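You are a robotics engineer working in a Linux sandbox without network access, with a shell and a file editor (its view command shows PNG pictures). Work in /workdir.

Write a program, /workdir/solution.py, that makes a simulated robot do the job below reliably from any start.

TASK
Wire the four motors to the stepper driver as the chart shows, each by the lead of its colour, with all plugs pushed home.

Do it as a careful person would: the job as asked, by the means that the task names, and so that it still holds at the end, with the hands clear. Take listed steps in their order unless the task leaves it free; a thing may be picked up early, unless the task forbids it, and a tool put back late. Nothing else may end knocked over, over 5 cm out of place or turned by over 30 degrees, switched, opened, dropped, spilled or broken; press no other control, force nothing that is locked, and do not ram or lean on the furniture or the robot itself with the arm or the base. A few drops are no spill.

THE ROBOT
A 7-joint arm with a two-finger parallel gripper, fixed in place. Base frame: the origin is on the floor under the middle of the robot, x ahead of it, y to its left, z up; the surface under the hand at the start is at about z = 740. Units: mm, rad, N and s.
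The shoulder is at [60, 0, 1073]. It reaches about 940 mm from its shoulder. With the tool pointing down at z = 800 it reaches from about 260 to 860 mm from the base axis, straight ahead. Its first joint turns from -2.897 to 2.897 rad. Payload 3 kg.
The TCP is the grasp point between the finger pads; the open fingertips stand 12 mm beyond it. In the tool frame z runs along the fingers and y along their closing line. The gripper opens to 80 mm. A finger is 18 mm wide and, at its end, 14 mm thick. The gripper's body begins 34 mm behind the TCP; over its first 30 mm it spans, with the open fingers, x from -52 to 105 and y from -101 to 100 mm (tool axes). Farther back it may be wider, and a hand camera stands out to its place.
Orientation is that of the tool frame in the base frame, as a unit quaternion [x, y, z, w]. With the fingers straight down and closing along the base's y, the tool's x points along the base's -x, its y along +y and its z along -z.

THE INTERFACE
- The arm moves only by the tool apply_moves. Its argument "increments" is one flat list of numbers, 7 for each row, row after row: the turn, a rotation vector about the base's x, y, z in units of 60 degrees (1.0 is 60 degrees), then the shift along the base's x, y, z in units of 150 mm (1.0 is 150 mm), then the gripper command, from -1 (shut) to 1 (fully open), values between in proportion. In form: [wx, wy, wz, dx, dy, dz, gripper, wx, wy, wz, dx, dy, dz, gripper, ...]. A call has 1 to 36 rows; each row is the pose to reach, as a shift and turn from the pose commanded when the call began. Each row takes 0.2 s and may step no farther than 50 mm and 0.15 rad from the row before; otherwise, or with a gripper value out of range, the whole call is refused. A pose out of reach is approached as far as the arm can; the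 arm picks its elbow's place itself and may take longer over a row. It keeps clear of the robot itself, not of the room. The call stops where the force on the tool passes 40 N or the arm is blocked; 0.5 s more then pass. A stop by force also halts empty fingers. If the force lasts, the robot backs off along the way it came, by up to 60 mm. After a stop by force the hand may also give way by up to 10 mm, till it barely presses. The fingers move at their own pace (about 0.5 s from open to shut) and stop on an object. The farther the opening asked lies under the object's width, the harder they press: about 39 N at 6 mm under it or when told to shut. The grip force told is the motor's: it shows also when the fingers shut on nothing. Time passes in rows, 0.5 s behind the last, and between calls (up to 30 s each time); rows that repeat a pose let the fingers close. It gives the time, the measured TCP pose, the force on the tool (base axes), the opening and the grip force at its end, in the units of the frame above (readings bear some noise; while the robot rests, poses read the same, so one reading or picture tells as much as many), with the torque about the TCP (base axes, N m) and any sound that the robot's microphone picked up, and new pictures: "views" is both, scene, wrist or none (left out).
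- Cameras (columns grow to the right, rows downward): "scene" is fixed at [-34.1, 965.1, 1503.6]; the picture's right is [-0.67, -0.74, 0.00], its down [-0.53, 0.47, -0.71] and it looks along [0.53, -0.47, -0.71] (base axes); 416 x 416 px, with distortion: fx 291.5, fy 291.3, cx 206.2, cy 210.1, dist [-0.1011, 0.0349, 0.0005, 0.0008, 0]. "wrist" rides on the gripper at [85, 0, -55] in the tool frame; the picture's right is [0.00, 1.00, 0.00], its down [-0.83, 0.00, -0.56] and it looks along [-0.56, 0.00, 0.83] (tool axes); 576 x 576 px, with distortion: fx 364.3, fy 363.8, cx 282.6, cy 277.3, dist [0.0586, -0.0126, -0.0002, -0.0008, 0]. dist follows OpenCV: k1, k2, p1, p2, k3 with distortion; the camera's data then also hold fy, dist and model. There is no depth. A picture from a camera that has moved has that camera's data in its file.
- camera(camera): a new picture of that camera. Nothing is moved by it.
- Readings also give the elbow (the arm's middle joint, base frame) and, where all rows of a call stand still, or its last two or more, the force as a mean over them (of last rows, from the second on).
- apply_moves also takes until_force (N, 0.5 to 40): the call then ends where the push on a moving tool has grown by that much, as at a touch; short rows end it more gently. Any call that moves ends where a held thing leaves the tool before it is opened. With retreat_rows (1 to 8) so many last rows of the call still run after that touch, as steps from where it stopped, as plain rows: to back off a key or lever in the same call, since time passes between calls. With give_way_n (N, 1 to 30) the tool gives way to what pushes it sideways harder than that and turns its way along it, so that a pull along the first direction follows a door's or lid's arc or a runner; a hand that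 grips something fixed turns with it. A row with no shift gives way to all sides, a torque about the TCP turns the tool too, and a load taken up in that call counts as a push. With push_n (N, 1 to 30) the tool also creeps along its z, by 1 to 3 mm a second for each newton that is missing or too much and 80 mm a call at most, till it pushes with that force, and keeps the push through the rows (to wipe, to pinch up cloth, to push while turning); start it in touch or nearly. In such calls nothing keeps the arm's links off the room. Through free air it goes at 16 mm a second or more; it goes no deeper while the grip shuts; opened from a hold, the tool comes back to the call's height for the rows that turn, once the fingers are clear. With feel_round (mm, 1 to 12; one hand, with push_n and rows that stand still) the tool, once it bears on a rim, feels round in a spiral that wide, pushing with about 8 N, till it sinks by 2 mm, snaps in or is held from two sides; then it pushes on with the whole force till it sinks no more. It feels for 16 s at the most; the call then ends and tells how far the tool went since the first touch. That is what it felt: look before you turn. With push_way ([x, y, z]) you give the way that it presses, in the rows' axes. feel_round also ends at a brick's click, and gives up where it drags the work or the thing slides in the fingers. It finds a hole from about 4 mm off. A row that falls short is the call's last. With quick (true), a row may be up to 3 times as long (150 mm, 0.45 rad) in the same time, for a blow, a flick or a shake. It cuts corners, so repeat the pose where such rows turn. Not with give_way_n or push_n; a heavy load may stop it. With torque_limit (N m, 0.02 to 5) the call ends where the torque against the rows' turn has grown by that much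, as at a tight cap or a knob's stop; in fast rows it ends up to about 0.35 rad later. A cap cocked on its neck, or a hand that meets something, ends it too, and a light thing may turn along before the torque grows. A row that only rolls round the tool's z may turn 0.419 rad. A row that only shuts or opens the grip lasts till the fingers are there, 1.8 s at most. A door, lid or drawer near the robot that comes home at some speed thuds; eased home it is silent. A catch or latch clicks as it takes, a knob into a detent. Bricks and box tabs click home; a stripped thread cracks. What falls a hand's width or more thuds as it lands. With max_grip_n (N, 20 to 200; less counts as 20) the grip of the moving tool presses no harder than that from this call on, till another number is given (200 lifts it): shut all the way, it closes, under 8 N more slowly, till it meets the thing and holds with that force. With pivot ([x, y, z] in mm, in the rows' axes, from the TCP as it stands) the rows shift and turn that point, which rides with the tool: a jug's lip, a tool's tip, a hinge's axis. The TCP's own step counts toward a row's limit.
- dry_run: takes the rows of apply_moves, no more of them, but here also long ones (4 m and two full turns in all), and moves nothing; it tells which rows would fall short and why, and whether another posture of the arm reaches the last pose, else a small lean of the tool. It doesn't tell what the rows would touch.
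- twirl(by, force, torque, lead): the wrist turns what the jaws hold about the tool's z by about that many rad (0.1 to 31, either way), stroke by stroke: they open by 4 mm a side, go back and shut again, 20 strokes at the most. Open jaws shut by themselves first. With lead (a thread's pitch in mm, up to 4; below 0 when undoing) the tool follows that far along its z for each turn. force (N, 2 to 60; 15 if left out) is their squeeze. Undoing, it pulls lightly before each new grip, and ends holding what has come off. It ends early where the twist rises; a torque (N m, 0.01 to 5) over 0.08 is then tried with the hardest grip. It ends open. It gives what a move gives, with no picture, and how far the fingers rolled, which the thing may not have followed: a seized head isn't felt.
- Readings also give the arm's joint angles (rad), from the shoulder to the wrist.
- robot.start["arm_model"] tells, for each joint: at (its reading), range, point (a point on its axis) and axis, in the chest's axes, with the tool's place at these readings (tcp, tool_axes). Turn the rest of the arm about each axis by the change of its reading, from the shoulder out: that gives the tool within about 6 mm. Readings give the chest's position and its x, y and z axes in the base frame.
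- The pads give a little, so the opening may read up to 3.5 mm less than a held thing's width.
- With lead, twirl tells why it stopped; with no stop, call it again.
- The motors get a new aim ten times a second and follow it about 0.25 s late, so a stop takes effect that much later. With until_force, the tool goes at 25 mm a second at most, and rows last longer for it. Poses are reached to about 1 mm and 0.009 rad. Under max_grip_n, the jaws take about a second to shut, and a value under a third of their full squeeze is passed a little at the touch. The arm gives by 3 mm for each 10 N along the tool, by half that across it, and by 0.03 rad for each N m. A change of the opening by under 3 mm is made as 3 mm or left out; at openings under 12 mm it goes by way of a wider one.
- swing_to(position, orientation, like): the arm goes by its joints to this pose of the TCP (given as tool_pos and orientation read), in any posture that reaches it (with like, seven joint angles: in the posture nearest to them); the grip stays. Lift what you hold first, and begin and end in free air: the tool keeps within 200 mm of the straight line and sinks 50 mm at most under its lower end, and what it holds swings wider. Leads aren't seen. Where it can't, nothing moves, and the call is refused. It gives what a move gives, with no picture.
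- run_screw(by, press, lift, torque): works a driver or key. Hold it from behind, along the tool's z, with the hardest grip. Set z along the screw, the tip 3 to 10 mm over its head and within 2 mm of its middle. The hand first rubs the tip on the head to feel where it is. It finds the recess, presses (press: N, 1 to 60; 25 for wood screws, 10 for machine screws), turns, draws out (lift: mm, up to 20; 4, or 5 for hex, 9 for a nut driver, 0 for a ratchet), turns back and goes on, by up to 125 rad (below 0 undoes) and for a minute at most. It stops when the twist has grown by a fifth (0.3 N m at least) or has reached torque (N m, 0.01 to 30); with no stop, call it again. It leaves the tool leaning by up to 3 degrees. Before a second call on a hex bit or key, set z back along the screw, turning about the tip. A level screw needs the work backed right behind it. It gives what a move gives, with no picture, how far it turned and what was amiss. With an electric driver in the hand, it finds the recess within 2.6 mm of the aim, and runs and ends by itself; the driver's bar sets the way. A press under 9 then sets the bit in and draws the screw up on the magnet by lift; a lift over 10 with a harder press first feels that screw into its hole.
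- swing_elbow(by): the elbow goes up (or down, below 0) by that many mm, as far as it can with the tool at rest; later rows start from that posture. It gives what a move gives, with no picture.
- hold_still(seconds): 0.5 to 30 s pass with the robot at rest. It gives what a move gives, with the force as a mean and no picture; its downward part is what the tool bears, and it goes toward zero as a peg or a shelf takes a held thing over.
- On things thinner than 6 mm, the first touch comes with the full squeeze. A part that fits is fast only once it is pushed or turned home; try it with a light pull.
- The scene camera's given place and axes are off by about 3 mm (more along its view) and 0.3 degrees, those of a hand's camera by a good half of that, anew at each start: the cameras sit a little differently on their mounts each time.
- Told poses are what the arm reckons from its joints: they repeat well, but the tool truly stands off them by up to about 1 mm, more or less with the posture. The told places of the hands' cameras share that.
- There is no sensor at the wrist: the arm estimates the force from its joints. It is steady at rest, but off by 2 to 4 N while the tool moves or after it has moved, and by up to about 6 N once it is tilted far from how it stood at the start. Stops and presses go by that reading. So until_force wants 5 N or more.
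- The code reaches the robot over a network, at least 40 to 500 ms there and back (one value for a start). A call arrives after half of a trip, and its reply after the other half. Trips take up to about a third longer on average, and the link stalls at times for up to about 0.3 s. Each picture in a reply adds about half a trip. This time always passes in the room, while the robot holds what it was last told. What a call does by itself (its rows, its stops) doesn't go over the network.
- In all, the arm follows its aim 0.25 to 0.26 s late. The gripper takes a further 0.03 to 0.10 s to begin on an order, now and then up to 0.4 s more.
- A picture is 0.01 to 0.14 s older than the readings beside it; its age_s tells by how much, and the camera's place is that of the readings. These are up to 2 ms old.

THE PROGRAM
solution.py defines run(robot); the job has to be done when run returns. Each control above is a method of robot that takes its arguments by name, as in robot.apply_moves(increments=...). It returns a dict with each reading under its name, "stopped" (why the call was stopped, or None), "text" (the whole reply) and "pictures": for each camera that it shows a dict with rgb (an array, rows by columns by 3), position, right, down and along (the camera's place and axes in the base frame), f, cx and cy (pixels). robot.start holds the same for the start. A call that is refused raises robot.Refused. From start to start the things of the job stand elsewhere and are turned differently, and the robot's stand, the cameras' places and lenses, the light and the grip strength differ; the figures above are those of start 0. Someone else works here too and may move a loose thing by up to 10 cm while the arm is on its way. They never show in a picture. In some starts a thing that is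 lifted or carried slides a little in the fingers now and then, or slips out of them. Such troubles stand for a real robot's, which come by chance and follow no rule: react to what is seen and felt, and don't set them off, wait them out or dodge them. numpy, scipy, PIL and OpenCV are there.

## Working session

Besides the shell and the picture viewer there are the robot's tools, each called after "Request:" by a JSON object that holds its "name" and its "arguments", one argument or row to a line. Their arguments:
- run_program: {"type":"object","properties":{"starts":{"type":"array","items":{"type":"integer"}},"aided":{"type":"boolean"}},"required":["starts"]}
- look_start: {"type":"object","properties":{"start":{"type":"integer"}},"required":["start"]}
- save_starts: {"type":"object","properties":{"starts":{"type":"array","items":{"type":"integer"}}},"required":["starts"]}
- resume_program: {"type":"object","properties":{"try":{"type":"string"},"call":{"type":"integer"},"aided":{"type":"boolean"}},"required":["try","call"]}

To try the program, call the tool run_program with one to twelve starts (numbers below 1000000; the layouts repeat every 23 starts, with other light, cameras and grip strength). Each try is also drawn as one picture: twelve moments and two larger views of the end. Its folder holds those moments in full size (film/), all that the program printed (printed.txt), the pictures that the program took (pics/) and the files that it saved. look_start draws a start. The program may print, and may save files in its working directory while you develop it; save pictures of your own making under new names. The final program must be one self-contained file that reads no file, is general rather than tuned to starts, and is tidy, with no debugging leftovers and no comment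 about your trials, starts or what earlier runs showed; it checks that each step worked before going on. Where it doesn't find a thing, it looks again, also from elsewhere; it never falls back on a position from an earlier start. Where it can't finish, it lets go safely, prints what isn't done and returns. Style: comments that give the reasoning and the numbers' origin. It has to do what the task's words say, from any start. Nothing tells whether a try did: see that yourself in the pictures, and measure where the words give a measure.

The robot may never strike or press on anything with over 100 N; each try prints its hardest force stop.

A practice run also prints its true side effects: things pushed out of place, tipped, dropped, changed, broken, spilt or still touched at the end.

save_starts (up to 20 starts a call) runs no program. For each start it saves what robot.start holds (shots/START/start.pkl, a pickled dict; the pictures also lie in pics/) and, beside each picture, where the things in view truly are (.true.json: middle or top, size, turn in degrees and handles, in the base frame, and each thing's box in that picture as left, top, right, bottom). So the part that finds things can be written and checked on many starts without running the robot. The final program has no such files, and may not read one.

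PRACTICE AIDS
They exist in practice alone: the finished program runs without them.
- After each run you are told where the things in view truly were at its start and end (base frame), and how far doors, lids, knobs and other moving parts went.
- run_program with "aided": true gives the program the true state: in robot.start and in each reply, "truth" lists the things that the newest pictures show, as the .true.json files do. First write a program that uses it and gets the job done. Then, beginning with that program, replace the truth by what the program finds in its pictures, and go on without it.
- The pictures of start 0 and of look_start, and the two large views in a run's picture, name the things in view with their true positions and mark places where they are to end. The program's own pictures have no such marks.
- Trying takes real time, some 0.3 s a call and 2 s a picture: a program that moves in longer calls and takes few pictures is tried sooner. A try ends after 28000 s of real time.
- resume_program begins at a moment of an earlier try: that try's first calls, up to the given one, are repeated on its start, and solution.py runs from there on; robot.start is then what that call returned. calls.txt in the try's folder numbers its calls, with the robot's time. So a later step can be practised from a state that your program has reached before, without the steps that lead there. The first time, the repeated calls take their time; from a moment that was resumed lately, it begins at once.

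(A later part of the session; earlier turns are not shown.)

```bash
cd /workdir; ls; ls src dev runs; cat dev/build.sh; cat src/a_head.py src/b_view.py src/c_arm.py
```

```text
dev
pics
runs
shots
solution.py
src
start0
dev:
a.png
b.png
base.py
build.sh
cal.pkl
coarse.pkl
data.py
geo.py
mont.py
o.txt
s1.png
s2.png
sol.py
t_cal.py
t_col.py
t_plug.py
t_rig.py
w1.png
w2.png

runs:
002_start1
004_start0
005_start0
006_start0
007_start0
008_start1
008_start10
008_start11
008_start12
008_start14
008_start17
008_start18
008_start20
008_start3
008_start4
008_start7
008_start8

src:
a_head.py
b_view.py
c_arm.py
d_rig.py
e_sock.py
f_plug.py
cat /workdir/src/*.py > /workdir/dev/sol.py
import cv2
import numpy as np
from scipy.optimize import least_squares
from scipy.spatial.transform import Rotation

UP = np.array([0.0, 0.0, 1.0])
BENCH_Z = 740.0                      # from the robot's description

# The rig (two motors, the driver, two motors, screwed down in one row) in its own frame:
# u to the right along the row, v from the common front plane to the back, h above the bench.
# Sizes are measured on the parts; where the rig stands is always taken from pictures.
SOCKET_U = np.array([-275.0, -185.0, -75.0, -25.0, 25.0, 75.0, 185.0, 275.0])
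SOCKET_NAMES = ["motor X", "motor Y", "driver Y", "driver X", "driver Z", "driver E", "motor Z", "motor E"]
SOCKET_H = 32.0
MOTOR_U = SOCKET_U[[0, 1, 6, 7]]
COLOURS = ["red", "green", "blue", "yellow"]


def unit(a):
    return a / np.linalg.norm(a, axis=-1, keepdims=True)


def turn(rotvec):
    return Rotation.from_rotvec(rotvec).as_matrix()


def heading(yaw):
    return np.array([np.cos(yaw), np.sin(yaw), 0.0])


def wrap(angle):
    return (angle + np.pi) % (2 * np.pi) - np.pi


def grid(*axes):
    return np.stack(np.meshgrid(*axes, indexing="ij"), -1).reshape(-1, len(axes)).astype(float)


def sample(image, pixels):
    """Bilinear look-up of an image at pixel places of any shape."""
    flat = np.asarray(pixels, np.float32).reshape(-1, 2)
    count = len(flat)
    flat = np.pad(flat, ((0, -count % 1024), (0, 0))).reshape(-1, 1024, 2)
    out = cv2.remap(image, flat, None, cv2.INTER_LINEAR, borderMode=cv2.BORDER_REPLICATE)
    return out.reshape((-1,) + image.shape[2:])[:count].reshape(pixels.shape[:-1] + image.shape[2:])


class Rig:
    """The rig's frame: origin on the bench below the middle of the driver's front."""

    def __init__(self, origin, yaw):
        self.origin, self.yaw = np.array(origin, float), yaw
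        self.v = heading(yaw)
        self.u = np.cross(self.v, UP)
        self.axes = np.stack([self.u, self.v, UP], 1)

    def world(self, uvh):
        return self.origin + np.asarray(uvh, float) @ self.axes.T

    def local(self, point):
        return (point - self.origin) @ self.axes


class View:
    """One picture with its camera's geometry."""

    def __init__(self, picture, mount=None):
        self.rgb = np.asarray(picture["rgb"], np.float32)
        self.size = self.rgb.shape[1::-1]
        self.told_position = np.array(picture["position"], float)
        a, _, b = np.linalg.svd(np.array([picture["right"], picture["down"], picture["along"]], float))
        self.told_axes = a @ b
        self.focal = np.array([picture["f"], picture.get("fy", picture["f"])])
        self.centre = np.array([picture["cx"], picture["cy"]])
        self.dist = np.array(picture.get("dist", np.zeros(5)), float)
        self.remount(np.zeros(6) if mount is None else mount)

    def remount(self, mount):
        """Correct the told camera by a shift (mm) and a turn (rad), both in its own axes."""
        self.position = self.told_position + mount[:3] @ self.told_axes
        self.axes = turn(mount[3:]) @ self.told_axes

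    def project(self, points):
        q = (points - self.position) @ self.axes.T
        depth = np.maximum(q[..., 2], 1e-3)
        x, y = q[..., 0] / depth, q[..., 1] / depth
        k1, k2, p1, p2, k3 = self.dist
        r2 = np.minimum(x * x + y * y, 2.0)      # the lens model only holds within the picture
        gain = 1 + r2 * (k1 + r2 * (k2 + r2 * k3))
        bent = np.stack([x * gain + 2 * p1 * x * y + p2 * (r2 + 2 * x * x),
                         y * gain + p1 * (r2 + 2 * y * y) + 2 * p2 * x * y], -1)
        return np.clip(bent * self.focal + self.centre, -1e4, 1e4)

    def inside(self, pixels, margin=2):
        return np.all((pixels > margin) & (pixels < np.array(self.size) - 1 - margin), -1)

    def on_plane(self, pixels, point, normal):
        """Where the rays through these pixels meet a plane."""
        matrix = np.array([[self.focal[0], 0, self.centre[0]], [0, self.focal[1], self.centre[1]], [0, 0, 1]])
        flat = cv2.undistortPoints(np.asarray(pixels, float).reshape(-1, 1, 2), matrix, self.dist).reshape(-1, 2)
        rays = np.c_[flat, np.ones(len(flat))] @ self.axes
        return self.position + rays * ((point - self.position) @ normal / (rays @ normal))[:, None]


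def tool_axes(yaw, pitch=0.0, roll=0.0):
    """Tool orientation with the camera behind the fingers, looking along yaw.

    pitch (degrees) leans the fingertips forward, roll (degrees) turns the hand about the heading.
    """
    ahead = heading(yaw)
    left = np.cross(UP, ahead)
    z = -UP * np.cos(np.radians(pitch)) + ahead * np.sin(np.radians(pitch))
    return turn(ahead * np.radians(roll)) @ np.stack([np.cross(left, z), left, z], 1)


class Arm:
    """Moves to absolute poses. The robot's rows count from the last commanded pose, so that is tracked."""

    def __init__(self, robot):
        self.robot, self.reply, self.opening = robot, robot.start, 80.0
        self.heard, self.stopped = "", None
        self.anchor()

    @property
    def position(self):
        return np.array(self.reply["tool_pos"], float)

    @property
    def axes(self):
        return Rotation.from_quat(self.reply["orientation"]).as_matrix()

    @property
    def force(self):
        return np.array(self.reply.get("mean force", self.reply["force"]), float)

    @property
    def width(self):
        return self.reply["grip_width"]

    def anchor(self):
        """In free air, and after a stop, the tool stands where it was told."""
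        self.aim, self.aim_axes = self.position, self.axes

    def move(self, position=None, axes=None, opening=None, step=40.0, rest=1, pressing=False, **options):
        """Go straight to a pose, step mm a row, and rest there for some rows. False if stopped on the way."""
        position = self.aim if position is None else np.asarray(position, float)
        axes = self.aim_axes if axes is None else axes
        self.opening = self.opening if opening is None else opening
        self.heard = ""
        while True:
            shift = position - self.aim
            spin = Rotation.from_matrix(axes @ self.aim_axes.T).as_rotvec()
            count = int(np.ceil(max(np.linalg.norm(shift) / step, np.linalg.norm(spin) / 0.13, 1e-6)))
            last = count + rest <= 36
            shares = np.minimum(np.arange(1, count + rest + 1 if last else 31) / count, 1.0)
            rows = [np.r_[share * spin / (np.pi / 3), share * shift / 150, self.opening / 40 - 1] for share in shares]
            extra = {key: value for key, value in options.items() if last or key != "views"}
            self.reply = self.robot.apply_moves(increments=np.ravel(rows).tolist(), **extra)
            self.heard += str(self.reply.get("heard", ""))
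            self.aim, self.aim_axes = self.aim + shares[-1] * shift, turn(shares[-1] * spin) @ self.aim_axes
            self.stopped = self.reply["stopped"]
            if self.stopped or (last and not pressing):
                self.anchor()
            if self.stopped or last:
                return not self.stopped
```

```bash
cd /workdir; cat src/d_rig.py src/e_sock.py
```

```text
def search_rig(views, centre, half, step, yaws):
    """Best place and heading of the rig on a grid, by its look from afar; returns (score, rig).

    The driver (220 x 68 x 62) is dark and cold, the motors are grey, and bright warm wood lies on all four
    sides. The worst of the four sides counts, so that a dark stripe or a box at an edge doesn't pass.
    """
    offsets = np.arange(-half - 450, half + 450, step)
    count = len(offsets)
    floor = grid(centre[0] + offsets, centre[1] + offsets, [BENCH_Z])
    warmth, light = {}, {}
    for h in (0, 8, 32, 54):
        total, seen = np.zeros((len(floor), 2), np.float32), np.zeros(len(floor), np.float32)
        for view in views:
            log = np.log(cv2.GaussianBlur(view.rgb, (0, 0), 1.0) + 12)
            cues = np.stack([3 * np.clip(log[..., 0] - log[..., 2], -0.1, 0.5), log[..., 1]], -1)
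            pixels = view.project(floor + h * UP)
            visible = view.inside(pixels)
            total += sample(cues, pixels) * visible[:, None]
            seen += visible
        warmth[h], light[h] = np.where(seen > 0, total.T / np.maximum(seen, 1), np.nan)
    driver = grid(np.linspace(-102, 102, 13), [8, 60])
    motors = grid(np.r_[MOTOR_U - 12, MOTOR_U + 12], [14, 55])
    sides = [grid(np.arange(-300, 301, 40), [-45]), grid(np.arange(-300, 301, 40), [150]),
             grid([-345], [-20, 0, 20]), grid([345], [-20, 0, 20])]
    reach = np.linalg.norm(floor[:, :2], axis=1)
    allowed = (np.abs(floor[:, :2] - centre[:2]).max(1) <= half) & (reach > 400) & (reach < 1000)
    best = -np.inf, None
    for yaw in yaws:
        frame = Rig([0, 0, 0], yaw)
        cells = np.flatnonzero(allowed & (floor @ frame.v > 0.75 * reach))     # the sockets face the robot
        if not len(cells):
            continue

        def mean(layer, points):
            shifts = np.round(points @ frame.axes[:2, :2].T / step).astype(int) @ [count, 1]
            values = layer[cells[:, None] + shifts]
            known = np.isfinite(values).sum(1)
            return np.where(known > 0.6 * len(points), np.nansum(values, 1) / np.maximum(known, 1), np.nan)

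        wood = np.array([mean(warmth[0], side) + mean(light[0], side) for side in sides])
        dark = np.mean([mean(warmth[h], driver) + mean(light[h], driver) for h in (8, 32, 54)], 0)
        grey = np.mean([mean(warmth[h], motors) for h in (8, 32)], 0) - mean(warmth[0], sides[0])
        score = np.nan_to_num(0.5 * (wood.min(0) + wood.mean(0)) - dark - 0.5 * grey, nan=-np.inf)
        k = np.argmax(score)
        if score[k] > best[0]:
            best = score[k], Rig(floor[cells[k]], yaw)
    return best


def find_rig(views, near=None):
    """Search all that is within reach (or the surroundings of an earlier find), then refine."""
    if near is None:
        score, near = search_rig(views, np.zeros(2), 1000, 10, np.radians(np.arange(-180, 180, 4)))
        if near is None:
            return score, None
    score, near = search_rig(views, near.origin, 80, 5, near.yaw + np.radians(np.arange(-8, 9, 1.0)))
    return score, near


# Stroke ends (u, h) of the printed letters, from the letter's middle. They are 10 mm high and stand
# 20 mm above the driver's sockets and 20 mm below the motors'.
LETTERS = {"X": [(-3.6, -5, 3.6, 5), (-3.6, 5, 3.6, -5)],
           "Y": [(-3.6, 5, 0, -0.6), (3.6, 5, 0, -0.6), (0, -0.6, 0, -5)],
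           "Z": [(-3.3, 4.2, 3.0, 4.2), (2.7, 3.8, -2.8, -3.8), (-3.2, -4.2, 3.3, -4.2)],
           "E": [(-3.05, -4.2, -3.05, 4.2), (-3, 4.2, 3.1, 4.2), (-3, 0, 2.8, 0), (-3, -4.2, 3.4, -4.2)]}
FACE_STEP = 0.4                      # mm per pixel of the straightened front


def socket_template(index, letter=True):
    """How a socket looks on the straightened front: (us, hs, grey), with us, hs counted from its middle."""
    kind, name = SOCKET_NAMES[index].split()
    side = 1 if kind == "driver" else -1
    us = np.arange(-25, 26) * FACE_STEP
    hs = side * np.arange(-18, 68 if letter else 19) * FACE_STEP
    u, h = np.meshgrid(us, hs)

    def inked(distance):
        return np.clip(0.5 - distance / FACE_STEP, 0, 1)

    hole = inked(np.maximum(np.abs(u) - 6.45, np.abs(h) - 4.45))
    rim = inked(np.maximum(np.abs(u) - 7.2, np.abs(h) - 5.2)) - hole
    point = np.stack([u, h - 20 * side], -1)
    distance = np.full(u.shape, np.inf)
    for stroke in LETTERS[name]:
        a, b = np.array(stroke[:2], float), np.array(stroke[2:], float)
        along = np.clip((point - a) @ (b - a) / ((b - a) @ (b - a)), 0, 1)
        distance = np.minimum(distance, np.linalg.norm(point - a - along[..., None] * (b - a), axis=-1))
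    text = inked(np.maximum(distance - 0.9, np.abs(point[..., 1]) - 5))
    grey = 0.15 * hole + 0.7 * rim + text if kind == "driver" else -0.8 * hole - 0.1 * rim - text
    return us, hs, cv2.GaussianBlur(grey.astype(np.float32), (0, 0), 1.0)


def socket_map(view, rig, index, reach, letter=True):
    """Match of one socket at each shift (du, dh) up to reach mm on the front plane: (dus, dhs, scores)."""
    us, hs, template = socket_template(index, letter)
    pad = int(reach / FACE_STEP)
    du, dh = us[1] - us[0], hs[1] - hs[0]
    u, h = np.meshgrid(us[0] + du * np.arange(-pad, len(us) + pad), hs[0] + dh * np.arange(-pad, len(hs) + pad))
    pixels = view.project(rig.world(np.stack([SOCKET_U[index] + u, 0 * u, SOCKET_H + h], -1)))
    patch = cv2.GaussianBlur(sample(view.rgb, pixels).mean(-1), (0, 0), 0.8)
    scores = cv2.matchTemplate(patch, template, cv2.TM_CCOEFF_NORMED)
    outside = cv2.matchTemplate((~view.inside(pixels)).astype(np.float32), np.ones_like(template), cv2.TM_CCORR)
    shifts = np.arange(-pad, pad + 1)
    return du * shifts, dh * shifts, np.where(outside < 0.5, scores, 0).astype(np.float32)


def sight_socket(view, rig, index, reach, letter=True):
    """The point of the front plane at which a socket's middle is seen, or None."""
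    dus, dhs, scores = socket_map(view, rig, index, reach, letter)
    row, column = np.unravel_index(np.argmax(scores), scores.shape)
    if scores[row, column] < 0.68 or min(row, column) == 0 or max(row, column) == len(dus) - 1:
        return None

    def peak(values, k, line):
        a, b, c = line[k - 1:k + 2]
        return values[k] + (values[1] - values[0]) * 0.5 * (a - c) / min(a - 2 * b + c, -1e-6)

    return rig.world([SOCKET_U[index] + peak(dus, column, scores[row]), 0,
                      SOCKET_H + peak(dhs, row, scores[:, column])])


def vote_rig(views, rig):
    """Shift and turn the coarse rig till most sockets are seen where it puts them."""
    trials = grid(np.arange(-45, 46, 1.5), np.arange(-36, 37, 2.0), np.radians(np.arange(-5, 5.1, 0.4)))
    votes = np.zeros(len(trials))
    for view in views:
        eye = rig.local(view.position)
        for index, u in enumerate(SOCKET_U):
            if not view.inside(view.project(rig.world([u, 0, SOCKET_H])), -30):
                continue
            dus, dhs, scores = socket_map(view, rig, index, 70)
            true = np.c_[trials[:, 0] + u * np.cos(trials[:, 2]), trials[:, 1] + u * np.sin(trials[:, 2]),
                         np.full(len(trials), SOCKET_H)]
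            seen = eye + (true - eye) * (eye[1] / (eye[1] - true[:, 1]))[:, None]
            cells = np.c_[(seen[:, 0] - u - dus[0]) / (dus[1] - dus[0]),
                          (seen[:, 2] - SOCKET_H - dhs[0]) / (dhs[1] - dhs[0])]
            votes += sample(cv2.dilate(np.maximum(scores, 0) ** 3, np.ones((7, 7))), cells)
    du, dv, dyaw = trials[np.argmax(votes)]
    return Rig(rig.world([du, dv, 0]), rig.yaw + dyaw)


def calibrate(views, rig):
    """Fit the rig's pose and the hand camera's mounting error to the sockets seen from several sides.

    Returns (rig, mount), or None where too few sockets agree.
    """
    rig, mount = vote_rig(views, rig), np.zeros(6)
    for reach in (7, 4):
        sights = []
        for view in views:
            for index in range(8):
                point = sight_socket(view, rig, index, reach)
                if point is not None:
                    sights.append((view, index, view.project(point)))
        if len(sights) < 8 or len({index for _, index, _ in sights}) < 6:
            return None

        def misses(x):
            trial = Rig(x[:3], x[3])
            for view in views:
                view.remount(x[4:])
            seen = [view.project(trial.world([SOCKET_U[index], 0, SOCKET_H])) - pixel for view, index, pixel in sights]
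            # Spreads: 0.7 px for a sight; the mount is told to be off by about 2 mm and 0.2 degrees.
            return np.r_[np.ravel(seen) / 0.7, (x[2] - BENCH_Z) / 0.6, x[4:7] / 1.5, x[7:] / 0.003]

        fit = least_squares(misses, np.r_[rig.origin, rig.yaw, mount], loss="soft_l1",
                            x_scale=np.r_[1, 1, 1, 0.003, 1, 1, 1, 0.003, 0.003, 0.003])
        errors = 0.7 * np.abs(misses(fit.x)[:2 * len(sights)])
        rig, mount = Rig(fit.x[:3], fit.x[3]), fit.x[4:]
    DEBUG["cal"] = sights, 0.7 * misses(fit.x)[:2 * len(sights)].reshape(-1, 2)
    return (rig, mount) if np.median(errors) < 1.5 else None

DEBUG = {}
```

```bash
cd /workdir; cat src/f_plug.py; cat solution.py | tail -120
```

```text
# Each lead's colour against the wood, as a direction (degrees) in the plane of log(R/G), log(B/G), with the
# distances at which it begins to count and counts fully. Ratios to the wood cancel exposure and colour cast.
HUES = [(2, 0.25, 0.6), (209, 0.22, 0.55), (130, 0.42, 0.75), (275, 0.32, 0.68)]


def wood_tint(view, rig):
    pixels = view.project(rig.world(grid(np.arange(-300, 300, 10), np.arange(-260, -40, 10), [0])))
    return np.median(np.log(sample(view.rgb, pixels[view.inside(pixels)]) + 8), 0)


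def chroma(rgb, wood):
    log = np.log(cv2.GaussianBlur(rgb, (0, 0), 0.6) + 8) - wood
    return (log[..., 0] - log[..., 1]) + 1j * (log[..., 2] - log[..., 1])


def colour_shares(tint, gain=1.0):
    """For each pixel, how surely (0 to 1) it has each of the four colours."""
    shares = []
    for angle, low, high in HUES:
        off = np.abs(np.angle(tint * np.exp(-1j * np.radians(angle)), deg=True))
        shares.append(np.clip((gain * np.abs(tint) - low) / (high - low), 0, 1) * np.clip((40 - off) / 14, 0, 1))
    return np.stack(shares, -1).astype(np.float32)


class HandView(View):
    """A picture of the hand camera, with the leads' colours marked and the fingers left out."""

    def __init__(self, picture, mount, wood, opening):
        super().__init__(picture, mount)
        self.shares = colour_shares(chroma(self.rgb, wood))
        self.gap = opening / 2 / 103             # the pads' ends are about 103 mm deep in the view

    def sees(self, pixels):
        slope = (pixels - self.centre) / self.focal
        return self.inside(pixels) & ((slope[..., 1] < 0.26) | (np.abs(slope[..., 0]) < self.gap - 0.015))


def read_chart(view, rig, wood):
    """The colour of the wire at each of the eight sockets, from left to right, or None.

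    The chart draws motors and driver in their true order, with a U-shaped wire below each pair of sockets.
    So a picture row through the wires' upper ends crosses eight thin strokes, two of each colour.
    """
    tint = chroma(view.rgb, wood)
    paper = [np.roll(tint, shift, 1) for shift in (-7, 7)]
    plain = (np.abs(paper[0] - paper[1]) < 0.2) & (np.abs(paper[0] - (-0.08 + 0.15j)) < 0.3)
    strokes = colour_shares(tint - 0.5 * (paper[0] + paper[1]) + (-0.08 + 0.15j), 1.3) * plain[..., None]
    votes = {}
    for row in range(view.size[1]):
        middle = view.on_plane([[view.centre[0], row]], rig.world([0, 200, 0]), rig.v)
        if not 80 < rig.local(middle)[0, 2] < 450:       # it stands about 200 mm behind the sockets
            continue
        found = []
        for colour in range(4):
            edges = np.flatnonzero(np.diff(np.r_[0, strokes[row, :, colour] > 0.5, 0]))
            found += [((a + b) / 2, colour) for a, b in edges.reshape(-1, 2)]
        order = tuple(colour for _, colour in sorted(found, reverse=True))    # the camera is upside down
        if sorted(order) == [0, 0, 1, 1, 2, 2, 3, 3]:
            votes[order] = votes.get(order, 0) + 1
    for order in sorted(votes, key=votes.get, reverse=True):
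        pairs = [[SOCKET_NAMES[k].split()[0] for k in range(8) if order[k] == colour] for colour in range(4)]
        if votes[order] >= 4 and all(sorted(pair) == ["driver", "motor"] for pair in pairs):
            return order
    return None


def ring(x, radius):
    angles = np.linspace(0, 2 * np.pi, 16, endpoint=False)
    return np.c_[np.full(16, x), radius * np.cos(angles), radius * np.sin(angles)]


# A plug in its own frame (x toward the nose, y across its wide side): a bevelled body of 24 x 15 x 14 mm,
# a metal nose of 13 x 12 x 8 mm before it, a cone of 10 mm behind it, and then the cable, 4.4 mm thick.
SIGNS = grid([-1, 1], [-1, 1], [-1, 1])
BODY = np.concatenate([SIGNS * ([12, 7.5, 7] - 1.4 * (1 - np.eye(3)[k])) for k in range(3)])
NOSE = SIGNS * [6.5, 6, 4] + [18.5, 0, 0]
CONE = np.concatenate([ring(-12, 5.6), ring(-22, 3.5)])
CABLE = np.concatenate([ring(-21, 3), ring(-34, 4)])
BODY_FRONT, NOSE_TIP = 12.0, 25.0


class Plug:
    """A plug's colour and pose: the middle of its body, and its axes as columns."""

    def __init__(self, colour, position, axes, score=0.0):
        self.colour, self.position, self.axes, self.score = colour, np.array(position, float), axes, score

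    @property
    def yaw(self):
        return np.arctan2(self.axes[1, 0], self.axes[0, 0])

    @property
    def rise(self):
        return np.degrees(np.arcsin(self.axes[2, 0]))

    @property
    def roll(self):
        return np.degrees(np.arctan2(self.axes[2, 1], self.axes[2, 2]))

    def world(self, points):
        return self.position + np.asarray(points, float) @ self.axes.T

    def moved(self, change):
        """Shifted and turned by six numbers in its own axes."""
        return Plug(self.colour, self.world(change[:3]), self.axes @ turn(change[3:]), self.score)


def spot_plugs(view, rig, colour, height=7.0):
    """Rough poses of all that looks like a plug of this colour lying in front of the rig, best first.

    A plug is a blob much wider than a cable, with the cone at one end and nothing coloured beside it.
    """
    us, vs = np.arange(-480, 640, 1.0), np.arange(-380, 50, 1.0)
    pixels = view.project(rig.world(grid(us, vs, [height]))).reshape(len(us), len(vs), 2)
    shares = sample(view.shares, pixels) * view.sees(pixels)[..., None]
    own = shares[..., colour].copy()
    covered = np.maximum(own, 0.6 * shares.max(-1))          # another lead may lie across it
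    blob = cv2.blur(covered, (11, 11)) * (cv2.blur(own, (15, 15)) > 0.4)
    blob[:, vs > 25] = 0
    body = grid(np.arange(-10, 11, 2.5), np.arange(-6, 7, 2))
    tail = np.concatenate([grid(np.arange(-20, -13, 2), [-2, 0, 2]), grid(np.arange(-32, -22, 2), [0])])
    flanks = np.concatenate([grid(np.arange(-10, 11, 4), [-13, 13]), grid(np.arange(-32, -21, 3), [-8, 8])])
    nose = grid([17, 20, 23], [-4, -2, 0, 2, 4])
    yaws = np.radians(np.arange(0, 360, 6))
    spins = np.stack([np.c_[np.cos(yaws), np.sin(yaws)], np.c_[-np.sin(yaws), np.cos(yaws)]], 1)
    found = []
    for _ in range(10):
        cell = np.array(np.unravel_index(np.argmax(blob), blob.shape))
        if blob[tuple(cell)] < 0.72:
            break
        cells = cell + grid(np.arange(-10, 11, 2), np.arange(-10, 11, 2))

        def mean(layer, points):
            return sample(layer, (cells[:, None, None] + points @ spins)[..., ::-1]).mean(-1)

        score = 0.6 * mean(covered, body) + 0.4 * mean(covered, tail) - 0.5 * mean(own, flanks) - 0.4 * mean(own, nose)
        k, j = np.unravel_index(np.argmax(score), score.shape)
        for centre in (cell, cells[k]):
            cv2.circle(blob, (int(centre[1]), int(centre[0])), 11, 0, -1)
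        position = rig.world([us[0] + cells[k, 0], vs[0] + cells[k, 1], height])
        found.append(Plug(colour, position, turn(UP * (rig.yaw - np.pi / 2 + yaws[j])), score[k, j]))
    return distinct([plug for plug in found if plug.score > 0.55], 15)


def distinct(plugs, apart):
    """The best plugs, without the doubles that lie nearer than apart."""
    kept = []
    for plug in sorted(plugs, key=lambda plug: -plug.score):
        if all(np.linalg.norm(plug.position - other.position) > apart for other in kept):
            kept.append(plug)
    return kept


def outline(view, plug):
    """Points (in the plug's frame) on the outline of its coloured parts, with their outward picture normals."""
    parts = [BODY, CONE, CABLE]
    if (view.position - plug.position) @ plug.axes[:, 0] > BODY_FRONT:
        parts.append(NOSE)                                   # seen from the front, it hides some of the body
    flat = [view.project(plug.world(part)).astype(np.float32) for part in parts]
    hulls = [cv2.convexHull(pixels, returnPoints=False).ravel() for pixels in flat]
    points, normals = [], []
    for k in (0, 1):
        for a, b in zip(hulls[k], np.roll(hulls[k], -1)):
            edge = flat[k][b] - flat[k][a]
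            length = np.linalg.norm(edge)
            count = int(min(length / 2.5 + 0.5, 40))
            for share in (np.arange(count) + 0.5) / max(count, 1):
                pixel = tuple(map(float, flat[k][a] + share * edge))
                if all(cv2.pointPolygonTest(flat[j][hulls[j]], pixel, True) < -1.5 for j in range(len(parts)) if j != k):
                    points.append(parts[k][a] + share * (parts[k][b] - parts[k][a]))
                    normals.append([edge[1] / length, -edge[0] / length])
    return np.reshape(points, (-1, 3)), np.reshape(normals, (-1, 2))


def find_edges(view, colour, pixels, normals, reach):
    """How far out along each normal the colour ends (px; nan where it doesn't within reach)."""
    steps = np.arange(-reach - 3, reach + 3.1, 0.5)
    line = pixels[:, None] + steps[:, None] * normals[:, None]
    share, rgb = sample(view.shares, line)[..., colour], sample(view.rgb, line)
    drop = sum(np.roll(share, k, 1) - np.roll(share, -k, 1) for k in (2, 3, 4, 5)) / 4
    k = 6 + np.argmax((drop * (1 - 0.35 * np.abs(steps) / reach))[:, 6:-6], 1)
    rows = np.arange(len(pixels))
    # The colour share is not linear in the blur, so the exact place is taken halfway in the plain values.
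    window = rgb[rows[:, None], k[:, None] + np.arange(-5, 6)]
    contrast = window[:, 0] - window[:, -1]
    inner = np.einsum("ijk,ik->ij", window - window[:, -1:], contrast) / ((contrast ** 2).sum(1)[:, None] + 1)
    place = steps[k] + 0.5 * (np.clip(inner, 0, 1).sum(1) - 5.5)
    return np.where((drop[rows, k] > 0.35) & view.inside(line[rows, k]), place, np.nan)


def fit_plug(views, guess, spreads, reaches=(12, 8, 5, 3, 2)):
    """Fit a plug's outline to the pictures. spreads (3 mm, 3 degrees) tell how far it may be off the guess.

    The result's score is the share of the outline that lies on an edge, in the worst of the views.
    """
    spreads = np.r_[spreads[:3], np.radians(spreads[3:])]
    change = np.zeros(6)
    for reach in reaches:
        plug, edges = guess.moved(change), []
        for view in views:
            points, normals = outline(view, plug)
            if len(points) < 10:
                return Plug(guess.colour, guess.position, guess.axes)
            pixels = view.project(plug.world(points))
            out = find_edges(view, plug.colour, pixels, normals, reach)
            edges.append((view, points, normals, pixels + out[:, None] * normals))

        def misses(x):
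            trial = guess.moved(x)
            return [((view.project(trial.world(points)) - target) * normals).sum(1)
                    for view, points, normals, target in edges]

        scale = max(0.5, reach / 5)
        for _ in range(3):                                   # Gauss-Newton steps that discount stray edges
            miss = np.concatenate(misses(change))
            known = np.isfinite(miss)
            slope = np.stack([np.concatenate(misses(change + 1e-3 * spreads * row)) - miss for row in np.eye(6)], 1)
            slope, miss = slope[known] / 1e-3, miss[known]
            weight = 1 / (1 + (miss / scale) ** 2) / (2 * scale) ** 2
            change -= spreads * np.linalg.solve(slope.T * weight @ slope + np.eye(6),
                                                slope.T * weight @ miss + change / spreads)
    plug = guess.moved(change)
    plug.score = min(np.mean(np.abs(miss) < 1.2) for miss in misses(change))
    return plug

        return np.array(self.reply.get("mean force", self.reply["force"]), float)

    @property
    def width(self):
        return self.reply["grip_width"]

    def anchor(self):
        """In free air, and after a stop, the tool stands where it was told."""
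        self.aim, self.aim_axes = self.position, self.axes

    def move(self, position=None, axes=None, opening=None, step=40.0, rest=1, pressing=False, **options):
        """Go straight to a pose, step mm a row, and rest there for some rows. False if stopped on the way."""
        position = self.aim if position is None else np.asarray(position, float)
        axes = self.aim_axes if axes is None else axes
        self.opening = self.opening if opening is None else opening
        self.heard = ""
        while True:
            shift = position - self.aim
            spin = Rotation.from_matrix(axes @ self.aim_axes.T).as_rotvec()
            count = int(np.ceil(max(np.linalg.norm(shift) / step, np.linalg.norm(spin) / 0.13, 1e-6)))
            last = count + rest <= 36
            shares = np.minimum(np.arange(1, count + rest + 1 if last else 31) / count, 1.0)
            rows = [np.r_[share * spin / (np.pi / 3), share * shift / 150, self.opening / 40 - 1] for share in shares]
            extra = {key: value for key, value in options.items() if last or key != "views"}
            self.reply = self.robot.apply_moves(increments=np.ravel(rows).tolist(), **extra)
            self.heard += str(self.reply.get("heard", ""))
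            self.aim, self.aim_axes = self.aim + shares[-1] * shift, turn(shares[-1] * spin) @ self.aim_axes
            self.stopped = self.reply["stopped"]
            if self.stopped or (last and not pressing):
                self.anchor()
            if self.stopped or last:
                return not self.stopped


def search_rig(views, centre, half, step, yaws):
    """Best place and heading of the rig on a grid, by its look from afar; returns (score, rig).

    The driver (220 x 68 x 62) is dark and cold, the motors are grey, and bright warm wood lies on all four
    sides. The worst of the four sides counts, so that a dark stripe or a box at an edge doesn't pass.
    """
    offsets = np.arange(-half - 450, half + 450, step)
    count = len(offsets)
    floor = grid(centre[0] + offsets, centre[1] + offsets, [BENCH_Z])
    warmth, light = {}, {}
    for h in (0, 8, 32, 54):
        total, seen = np.zeros((len(floor), 2), np.float32), np.zeros(len(floor), np.float32)
        for view in views:
            log = np.log(cv2.GaussianBlur(view.rgb, (0, 0), 1.0) + 12)
            cues = np.stack([3 * np.clip(log[..., 0] - log[..., 2], -0.1, 0.5), log[..., 1]], -1)
            pixels = view.project(floor + h * UP)
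            visible = view.inside(pixels)
            total += sample(cues, pixels) * visible[:, None]
            seen += visible
        warmth[h], light[h] = np.where(seen > 0, total.T / np.maximum(seen, 1), np.nan)
    driver = grid(np.linspace(-102, 102, 13), [8, 60])
    motors = grid(np.r_[MOTOR_U - 12, MOTOR_U + 12], [14, 55])
    sides = [grid(np.arange(-300, 301, 40), [-45]), grid(np.arange(-300, 301, 40), [150]),
             grid([-345], [-20, 0, 20]), grid([345], [-20, 0, 20])]
    reach = np.linalg.norm(floor[:, :2], axis=1)
    allowed = (np.abs(floor[:, :2] - centre[:2]).max(1) <= half) & (reach > 400) & (reach < 1000)
    best = -np.inf, None
    for yaw in yaws:
        frame = Rig([0, 0, 0], yaw)
        cells = np.flatnonzero(allowed & (floor @ frame.v > 0.75 * reach))     # the sockets face the robot
        if not len(cells):
            continue

        def mean(layer, points):
            shifts = np.round(points @ frame.axes[:2, :2].T / step).astype(int) @ [count, 1]
            values = layer[cells[:, None] + shifts]
            known = np.isfinite(values).sum(1)
            return np.where(known > 0.6 * len(points), np.nansum(values, 1) / np.maximum(known, 1), np.nan)

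        wood = np.array([mean(warmth[0], side) + mean(light[0], side) for side in sides])
        dark = np.mean([mean(warmth[h], driver) + mean(light[h], driver) for h in (8, 32, 54)], 0)
        grey = np.mean([mean(warmth[h], motors) for h in (8, 32)], 0) - mean(warmth[0], sides[0])
        score = np.nan_to_num(0.5 * (wood.min(0) + wood.mean(0)) - dark - 0.5 * grey, nan=-np.inf)
        k = np.argmax(score)
        if score[k] > best[0]:
            best = score[k], Rig(floor[cells[k]], yaw)
    return best


def find_rig(views, near=None):
    """Search all that is within reach (or the surroundings of an earlier find), then refine."""
    if near is None:
        score, near = search_rig(views, np.zeros(2), 1000, 10, np.radians(np.arange(-180, 180, 4)))
        if near is None:
            return score, None
    score, near = search_rig(views, near.origin, 80, 5, near.yaw + np.radians(np.arange(-8, 9, 1.0)))
    return score, near

import pickle
CAM=np.array([85,0,-55.])
def run(robot):
    a=Arm(robot); D={}
    s,rig=find_rig([View(robot.start['pictures']['scene'])])
    def look(name,cam,yaw,pitch,roll=0):
        R=tool_axes(yaw,pitch,roll); ok=a.move(cam-R@CAM,R,views='wrist',rest=2)
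        p=dict(a.reply['pictures']['wrist']); p['tool']=(a.position,a.axes); p['truth']=a.reply.get('truth'); D[name]=p
        print(name,ok,a.stopped,np.round(a.position-(cam-R@CAM),1),np.round(a.reply['joint angles'],2))
        return View(p)
    a.move(opening=80)
    v=look('over',rig.world([0,-190,450]),rig.yaw,-20)
    s,rig=find_rig([v],rig); print(s,rig.origin,np.degrees(rig.yaw)); D['rig']=(rig.origin,rig.yaw)
    look('chart',rig.world([0,-210,270]),rig.yaw,38)
    look('surveyL',rig.world([-190,-170,330]),rig.yaw,-22)
    look('sockL2',rig.world([-260,-170,140]),rig.yaw-0.45,14)
    look('sockL',rig.world([-170,-190,140]),rig.yaw,18)
    look('sockR',rig.world([170,-190,140]),rig.yaw,18)
    look('sockR2',rig.world([260,-170,140]),rig.yaw+0.45,14)
    look('surveyR',rig.world([190,-170,330]),rig.yaw,-22)
    T=[t for n in ('surveyR','surveyL') for t in D[n]['truth'] if t['name']=='lead plug']
    T=list({tuple(t['centre']):t for t in T}.values()); T.sort(key=lambda t:-rig.local(np.array(t['centre']))[0])
    for k in (0,3,4,len(T)-1):
        t=T[k]; c=np.array(t['centre']); y=np.radians(t['yaw']+90); f=heading(y); l=np.cross(UP,f)
        look(f'p{k}a',c-f*35+UP*185,y,-18)
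        look(f'p{k}b',c-f*95+UP*150+l*45,y,0)
    pickle.dump(D,open('data.pkl','wb'))
    print(a.reply.keys())
```

View /workdir/start0/pics/000_scene.png

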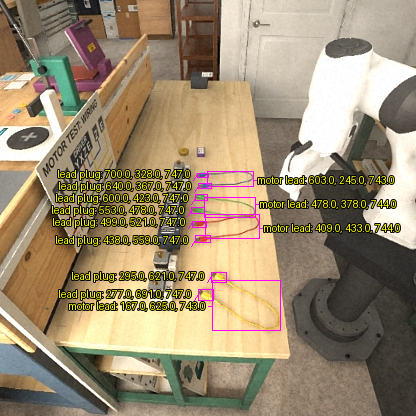

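```bash
cd /workdir; cat dev/geo.py dev/data.py dev/t_plug.py dev/mont.py; ls runs/008_start3 runs/008_start3/pics runs/005_start0/pics; cat runs/008_start3/printed.txt | tail -5; cat runs/005_start0/calls.txt | head -70
```

```text
import cv2, numpy as np, json, pickle, glob, os
def load(png):
    c=json.load(open(png[:-4]+'.json'))
    c={k:(np.array(v,float) if isinstance(v,list) else v) for k,v in c.items()}
    c['rgb']=cv2.imread(png)[:,:,::-1].copy()
    return c
def Rcam(c): 
    R=np.array([c['right'],c['down'],c['along']],float)
    u,_,v=np.linalg.svd(R); return u@v
def project(c,P):
    P=np.asarray(P,float); q=(P-c['position'])@Rcam(c).T
    z=np.maximum(q[...,2],1e-3); x=q[...,0]/z; y=q[...,1]/z
    k1,k2,p1,p2,k3=c.get('dist',np.zeros(5)); r2=np.minimum(x*x+y*y,3)
    d=1+k1*r2+k2*r2*r2+k3*r2**3
    xd=x*d+2*p1*x*y+p2*(r2+2*x*x); yd=y*d+p1*(r2+2*y*y)+2*p2*x*y
    return np.stack([c['f']*xd+c['cx'],c.get('fy',c['f'])*yd+c['cy']],-1)
def ray(c,uv):
    uv=np.asarray(uv,float).reshape(-1,1,2)
    K=np.array([[c['f'],0,c['cx']],[0,c.get('fy',c['f']),c['cy']],[0,0,1]])
    n=cv2.undistortPoints(uv,K,np.array(c.get('dist',np.zeros(5)),float)).reshape(-1,2)
    d=np.c_[n,np.ones(len(n))]@Rcam(c)
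    return d/np.linalg.norm(d,axis=1,keepdims=True)
def onz(c,uv,z):
    d=ray(c,uv); t=(z-c['position'][2])/d[:,2]
    return c['position']+d*t[:,None]
def onplane(c,uv,p0,n):
    d=ray(c,uv); t=((np.array(p0)-c['position'])@n)/(d@n)
    return c['position']+d*t[:,None]
def tri(cs,uvs):
    A=np.zeros((3,3));b=np.zeros(3)
    for c,uv in zip(cs,uvs):
        d=ray(c,uv)[0];M=np.eye(3)-np.outer(d,d);A+=M;b+=M@c['position']
    P=np.linalg.solve(A,b)
    return P,[np.round(project(c,P)-uv,1) for c,uv in zip(cs,uvs)]
def rectify(c,o,a,b,ar,br,res):
    A,B=np.meshgrid(np.arange(ar[0],ar[1],res),np.arange(br[0],br[1],res))
    P=np.array(o,float)+A[...,None]*np.array(a)+B[...,None]*np.array(b)
    uv=project(c,P).astype(np.float32)
    return cv2.remap(c['rgb'],uv[...,0],uv[...,1],cv2.INTER_CUBIC)
def save(f,rgb): cv2.imwrite(f,np.ascontiguousarray(rgb[:,:,::-1]))
def crop(c,x0,y0,x1,y1,k,gain=1.0,grid=20,gamma=1.0):
    im=c['rgb'] if isinstance(c,dict) else c
    a=im[y0:y1,x0:x1].astype(np.float32)
    a=np.clip(255*(np.clip(a*gain,0,255)/255)**gamma,0,255).astype(np.uint8)
    a=cv2.resize(a,None,fx=k,fy=k,interpolation=cv2.INTER_CUBIC)
    if grid:
        for x in range((x0//grid+1)*grid,x1,grid):
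            X=int((x-x0+.5)*k); cv2.line(a,(X,0),(X,8),(255,0,255),1); cv2.putText(a,str(x),(X-12,20),0,0.4,(255,0,255),1)
        for y in range((y0//grid+1)*grid,y1,grid):
            Y=int((y-y0+.5)*k); cv2.line(a,(0,Y),(8,Y),(255,0,255),1); cv2.putText(a,str(y),(10,Y+4),0,0.4,(255,0,255),1)
    return a
def smont(ims,cols,out):
    from mont import mont
    mont([np.ascontiguousarray(i[:,:,::-1]) for i in ims],cols,out)
import pickle,glob
S=[1,3,4,7,8,10,11,12,14,17,18,20]
def D(i): return pickle.load(open(f'/workdir/runs/008_start{i}/data.pkl','rb'))
import sys,time; sys.path.insert(0,'dev')
from sol import *; from data import *; import geo
cal=pickle.load(open('dev/cal.pkl','rb'))
def draw(v,p,k=3,half=45):
    c=v.project(p.position); x0,y0=np.clip((c-half).astype(int),0,576-2*half)
    im=geo.crop(v.rgb.astype(np.uint8),x0,y0,x0+2*half,y0+2*half,k,grid=0)
    for q in v.project(p.world(outline(v,p)[0])): cv2.circle(im,tuple(((q-[x0,y0]+.5)*k).astype(int).tolist()),1,(255,255,255),-1)
    return im
if __name__=='__main__':
  ims=[];E=[]
  for i in S:
    d=D(i); o,y,m=cal[i]; rig=Rig(o,y); wood=wood_tint(View(d['over'],m),rig); t0=time.time()
    H=lambda n: HandView(d[n],m,wood,80)
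    print(i,read_chart(H('chart'),rig,wood),end=' ')
    T=[t for n in ('surveyR','surveyL') for t in d[n]['truth'] if t['name']=='lead plug']
    T=list({tuple(t['centre']):t for t in T}.values()); T.sort(key=lambda t:-rig.local(np.array(t['centre']))[0])
    vs=[H('surveyL'),H('surveyR')]
    P=[p for c in range(4) for p in distinct([q for v in vs for q in spot_plugs(v,rig,c)],20)]
    out=[]
    for p in P:
        t=min(T,key=lambda t:np.linalg.norm(t['centre']-p.position))
        out.append('%s%.2f/%d/%d'%(COLOURS[p.colour][0],p.score,np.linalg.norm(t['centre']-p.world([2,0,0])),np.degrees(wrap(p.yaw-np.radians(t['yaw']+90)))))
    print(len(P),' '.join(out),round(time.time()-t0,1))
    for k in (0,3,4,len(T)-1):
        t=T[k]; p=min(P,key=lambda p:np.linalg.norm(t['centre']-p.position)); vs=[H(f'p{k}a'),H(f'p{k}b')]
        q=fit_plug(vs,p,[8,8,6,12,8,15])
        e=np.r_[(t['centre']-q.position)@q.axes,np.degrees(wrap(q.yaw-np.radians(t['yaw']+90))),q.rise,q.roll,q.score]; E.append(e)
        if q.score<0.8 or abs(q.roll)>5 or abs(q.rise)>2.5: print('   ',k,e.round(2),t['tilt'],t['foot_top_z']); ims+=[draw(v,q) for v in vs]
  print(np.mean(E,0).round(2),np.std(E,0).round(2))
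  geo.smont(ims[:18],6,'dev/a.png')
import cv2, numpy as np, sys
def mont(files, cols, out, scale=1.0, labels=None):
    ims=[cv2.imread(f) if isinstance(f,str) else f for f in files]
    ims=[cv2.resize(i,None,fx=scale,fy=scale,interpolation=cv2.INTER_AREA if scale<1 else cv2.INTER_CUBIC) for i in ims]
    h=max(i.shape[0] for i in ims); w=max(i.shape[1] for i in ims)
    rows=(len(ims)+cols-1)//cols
    M=np.zeros((rows*h,cols*w,3),np.uint8)
    for k,i in enumerate(ims):
        i=i.copy()
        if labels: cv2.putText(i,str(labels[k]),(4,18),0,0.6,(255,0,255),2)
        M[k//cols*h:k//cols*h+i.shape[0],k%cols*w:k%cols*w+i.shape[1]]=i
    cv2.imwrite(out,M)
runs/005_start0/pics:
000_scene.json
000_scene.png
000_wrist.json
000_wrist.png
001_scene.json
001_scene.png
004_wrist.json
004_wrist.png
006_wrist.json
006_wrist.png
007_wrist.json
007_wrist.png
008_scene.json
008_scene.png
008_wrist.json
008_wrist.png
009_scene.json
009_scene.png
009_wrist.json
009_wrist.png
010_wrist.json
010_wrist.png
011_wrist.json
011_wrist.png
021_wrist.json
021_wrist.png
022_wrist.json
022_wrist.png
023_scene.json
023_scene.png
023_wrist.json
023_wrist.png
024_scene.json
024_scene.png
027_wrist.json
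027_wrist.png
028_wrist.json
028_wrist.png
030_wrist.json
030_wrist.png
031_scene.json
031_scene.png
031_wrist.json
031_wrist.png
032_scene.json
032_scene.png
032_wrist.json
032_wrist.png
033_wrist.json
033_wrist.png
034_wrist.json
034_wrist.png
044_wrist.json
044_wrist.png
045_wrist.json
045_wrist.png
046_scene.json
046_scene.png
046_wrist.json
046_wrist.png
047_scene.json
047_scene.png

runs/008_start3:
calls.txt
data.pkl
film
film.png
pics
printed.txt
solution.py

runs/008_start3/pics:
000_scene.json
000_scene.png
000_wrist.json
000_wrist.png
002_wrist.json
002_wrist.png
004_wrist.json
004_wrist.png
005_wrist.json
005_wrist.png
007_wrist.json
007_wrist.png
008_wrist.json
008_wrist.png
009_wrist.json
009_wrist.png
011_wrist.json
011_wrist.png
012_wrist.json
012_wrist.png
013_wrist.json
013_wrist.png
015_wrist.json
015_wrist.png
016_wrist.json
016_wrist.png
017_wrist.json
017_wrist.png
019_wrist.json
019_wrist.png
020_wrist.json
020_wrist.png
021_wrist.json
021_wrist.png
023_wrist.json
023_wrist.png
p4a True None [-0.4  0.1  0.1] [ 0.39  0.83  0.23  1.36 -0.18  1.29  0.04]
p4b True None [-0.1  0.1 -0.2] [ 0.38  0.57  0.25  1.91 -0.21  0.69  0.15]
p7a True None [-0.1 -0.5  0.4] [ 0.87  0.94  0.38  1.19 -0.31  1.37  0.12]
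p7b True None [0.5 0.1 0.2] [ 0.8   0.67  0.41  1.78 -0.36  0.76  0.26]
dict_keys(['stopped', 'text', 't', 'tool_pos', 'orientation', 'force', 'mean force', 'moment', 'grip_width', 'grip_force', 'joint angles', 'elbow', "joints allow a turn about the tool's z of", 'chest position', 'chest axes', 'truth', 'pictures'])
1 0.1 s camera
2 2.1 s apply_moves
3 4.7 s apply_moves
4 6.1 s apply_moves
5 8.7 s apply_moves
6 10.4 s apply_moves
7 11.8 s apply_moves
8 13.3 s apply_moves
9 15.0 s apply_moves
10 16.6 s apply_moves
11 18.2 s apply_moves
12 19.6 s apply_moves
13 21.0 s apply_moves
14 22.4 s apply_moves
15 23.8 s apply_moves
16 25.1 s apply_moves
17 26.5 s apply_moves
18 26.6 s camera
19 28.8 s apply_moves
20 30.2 s apply_moves
21 30.4 s camera
22 31.6 s apply_moves
23 32.8 s apply_moves
24 34.2 s apply_moves
25 36.8 s apply_moves
26 38.5 s apply_moves
27 39.9 s apply_moves
28 43.0 s apply_moves
29 44.7 s apply_moves
30 46.3 s apply_moves
31 47.9 s apply_moves
32 49.3 s apply_moves
33 50.7 s apply_moves
34 52.1 s apply_moves
35 53.5 s apply_moves
36 54.8 s apply_moves
37 56.2 s apply_moves
38 56.3 s camera
39 58.8 s apply_moves
40 60.2 s apply_moves
41 60.4 s camera
```

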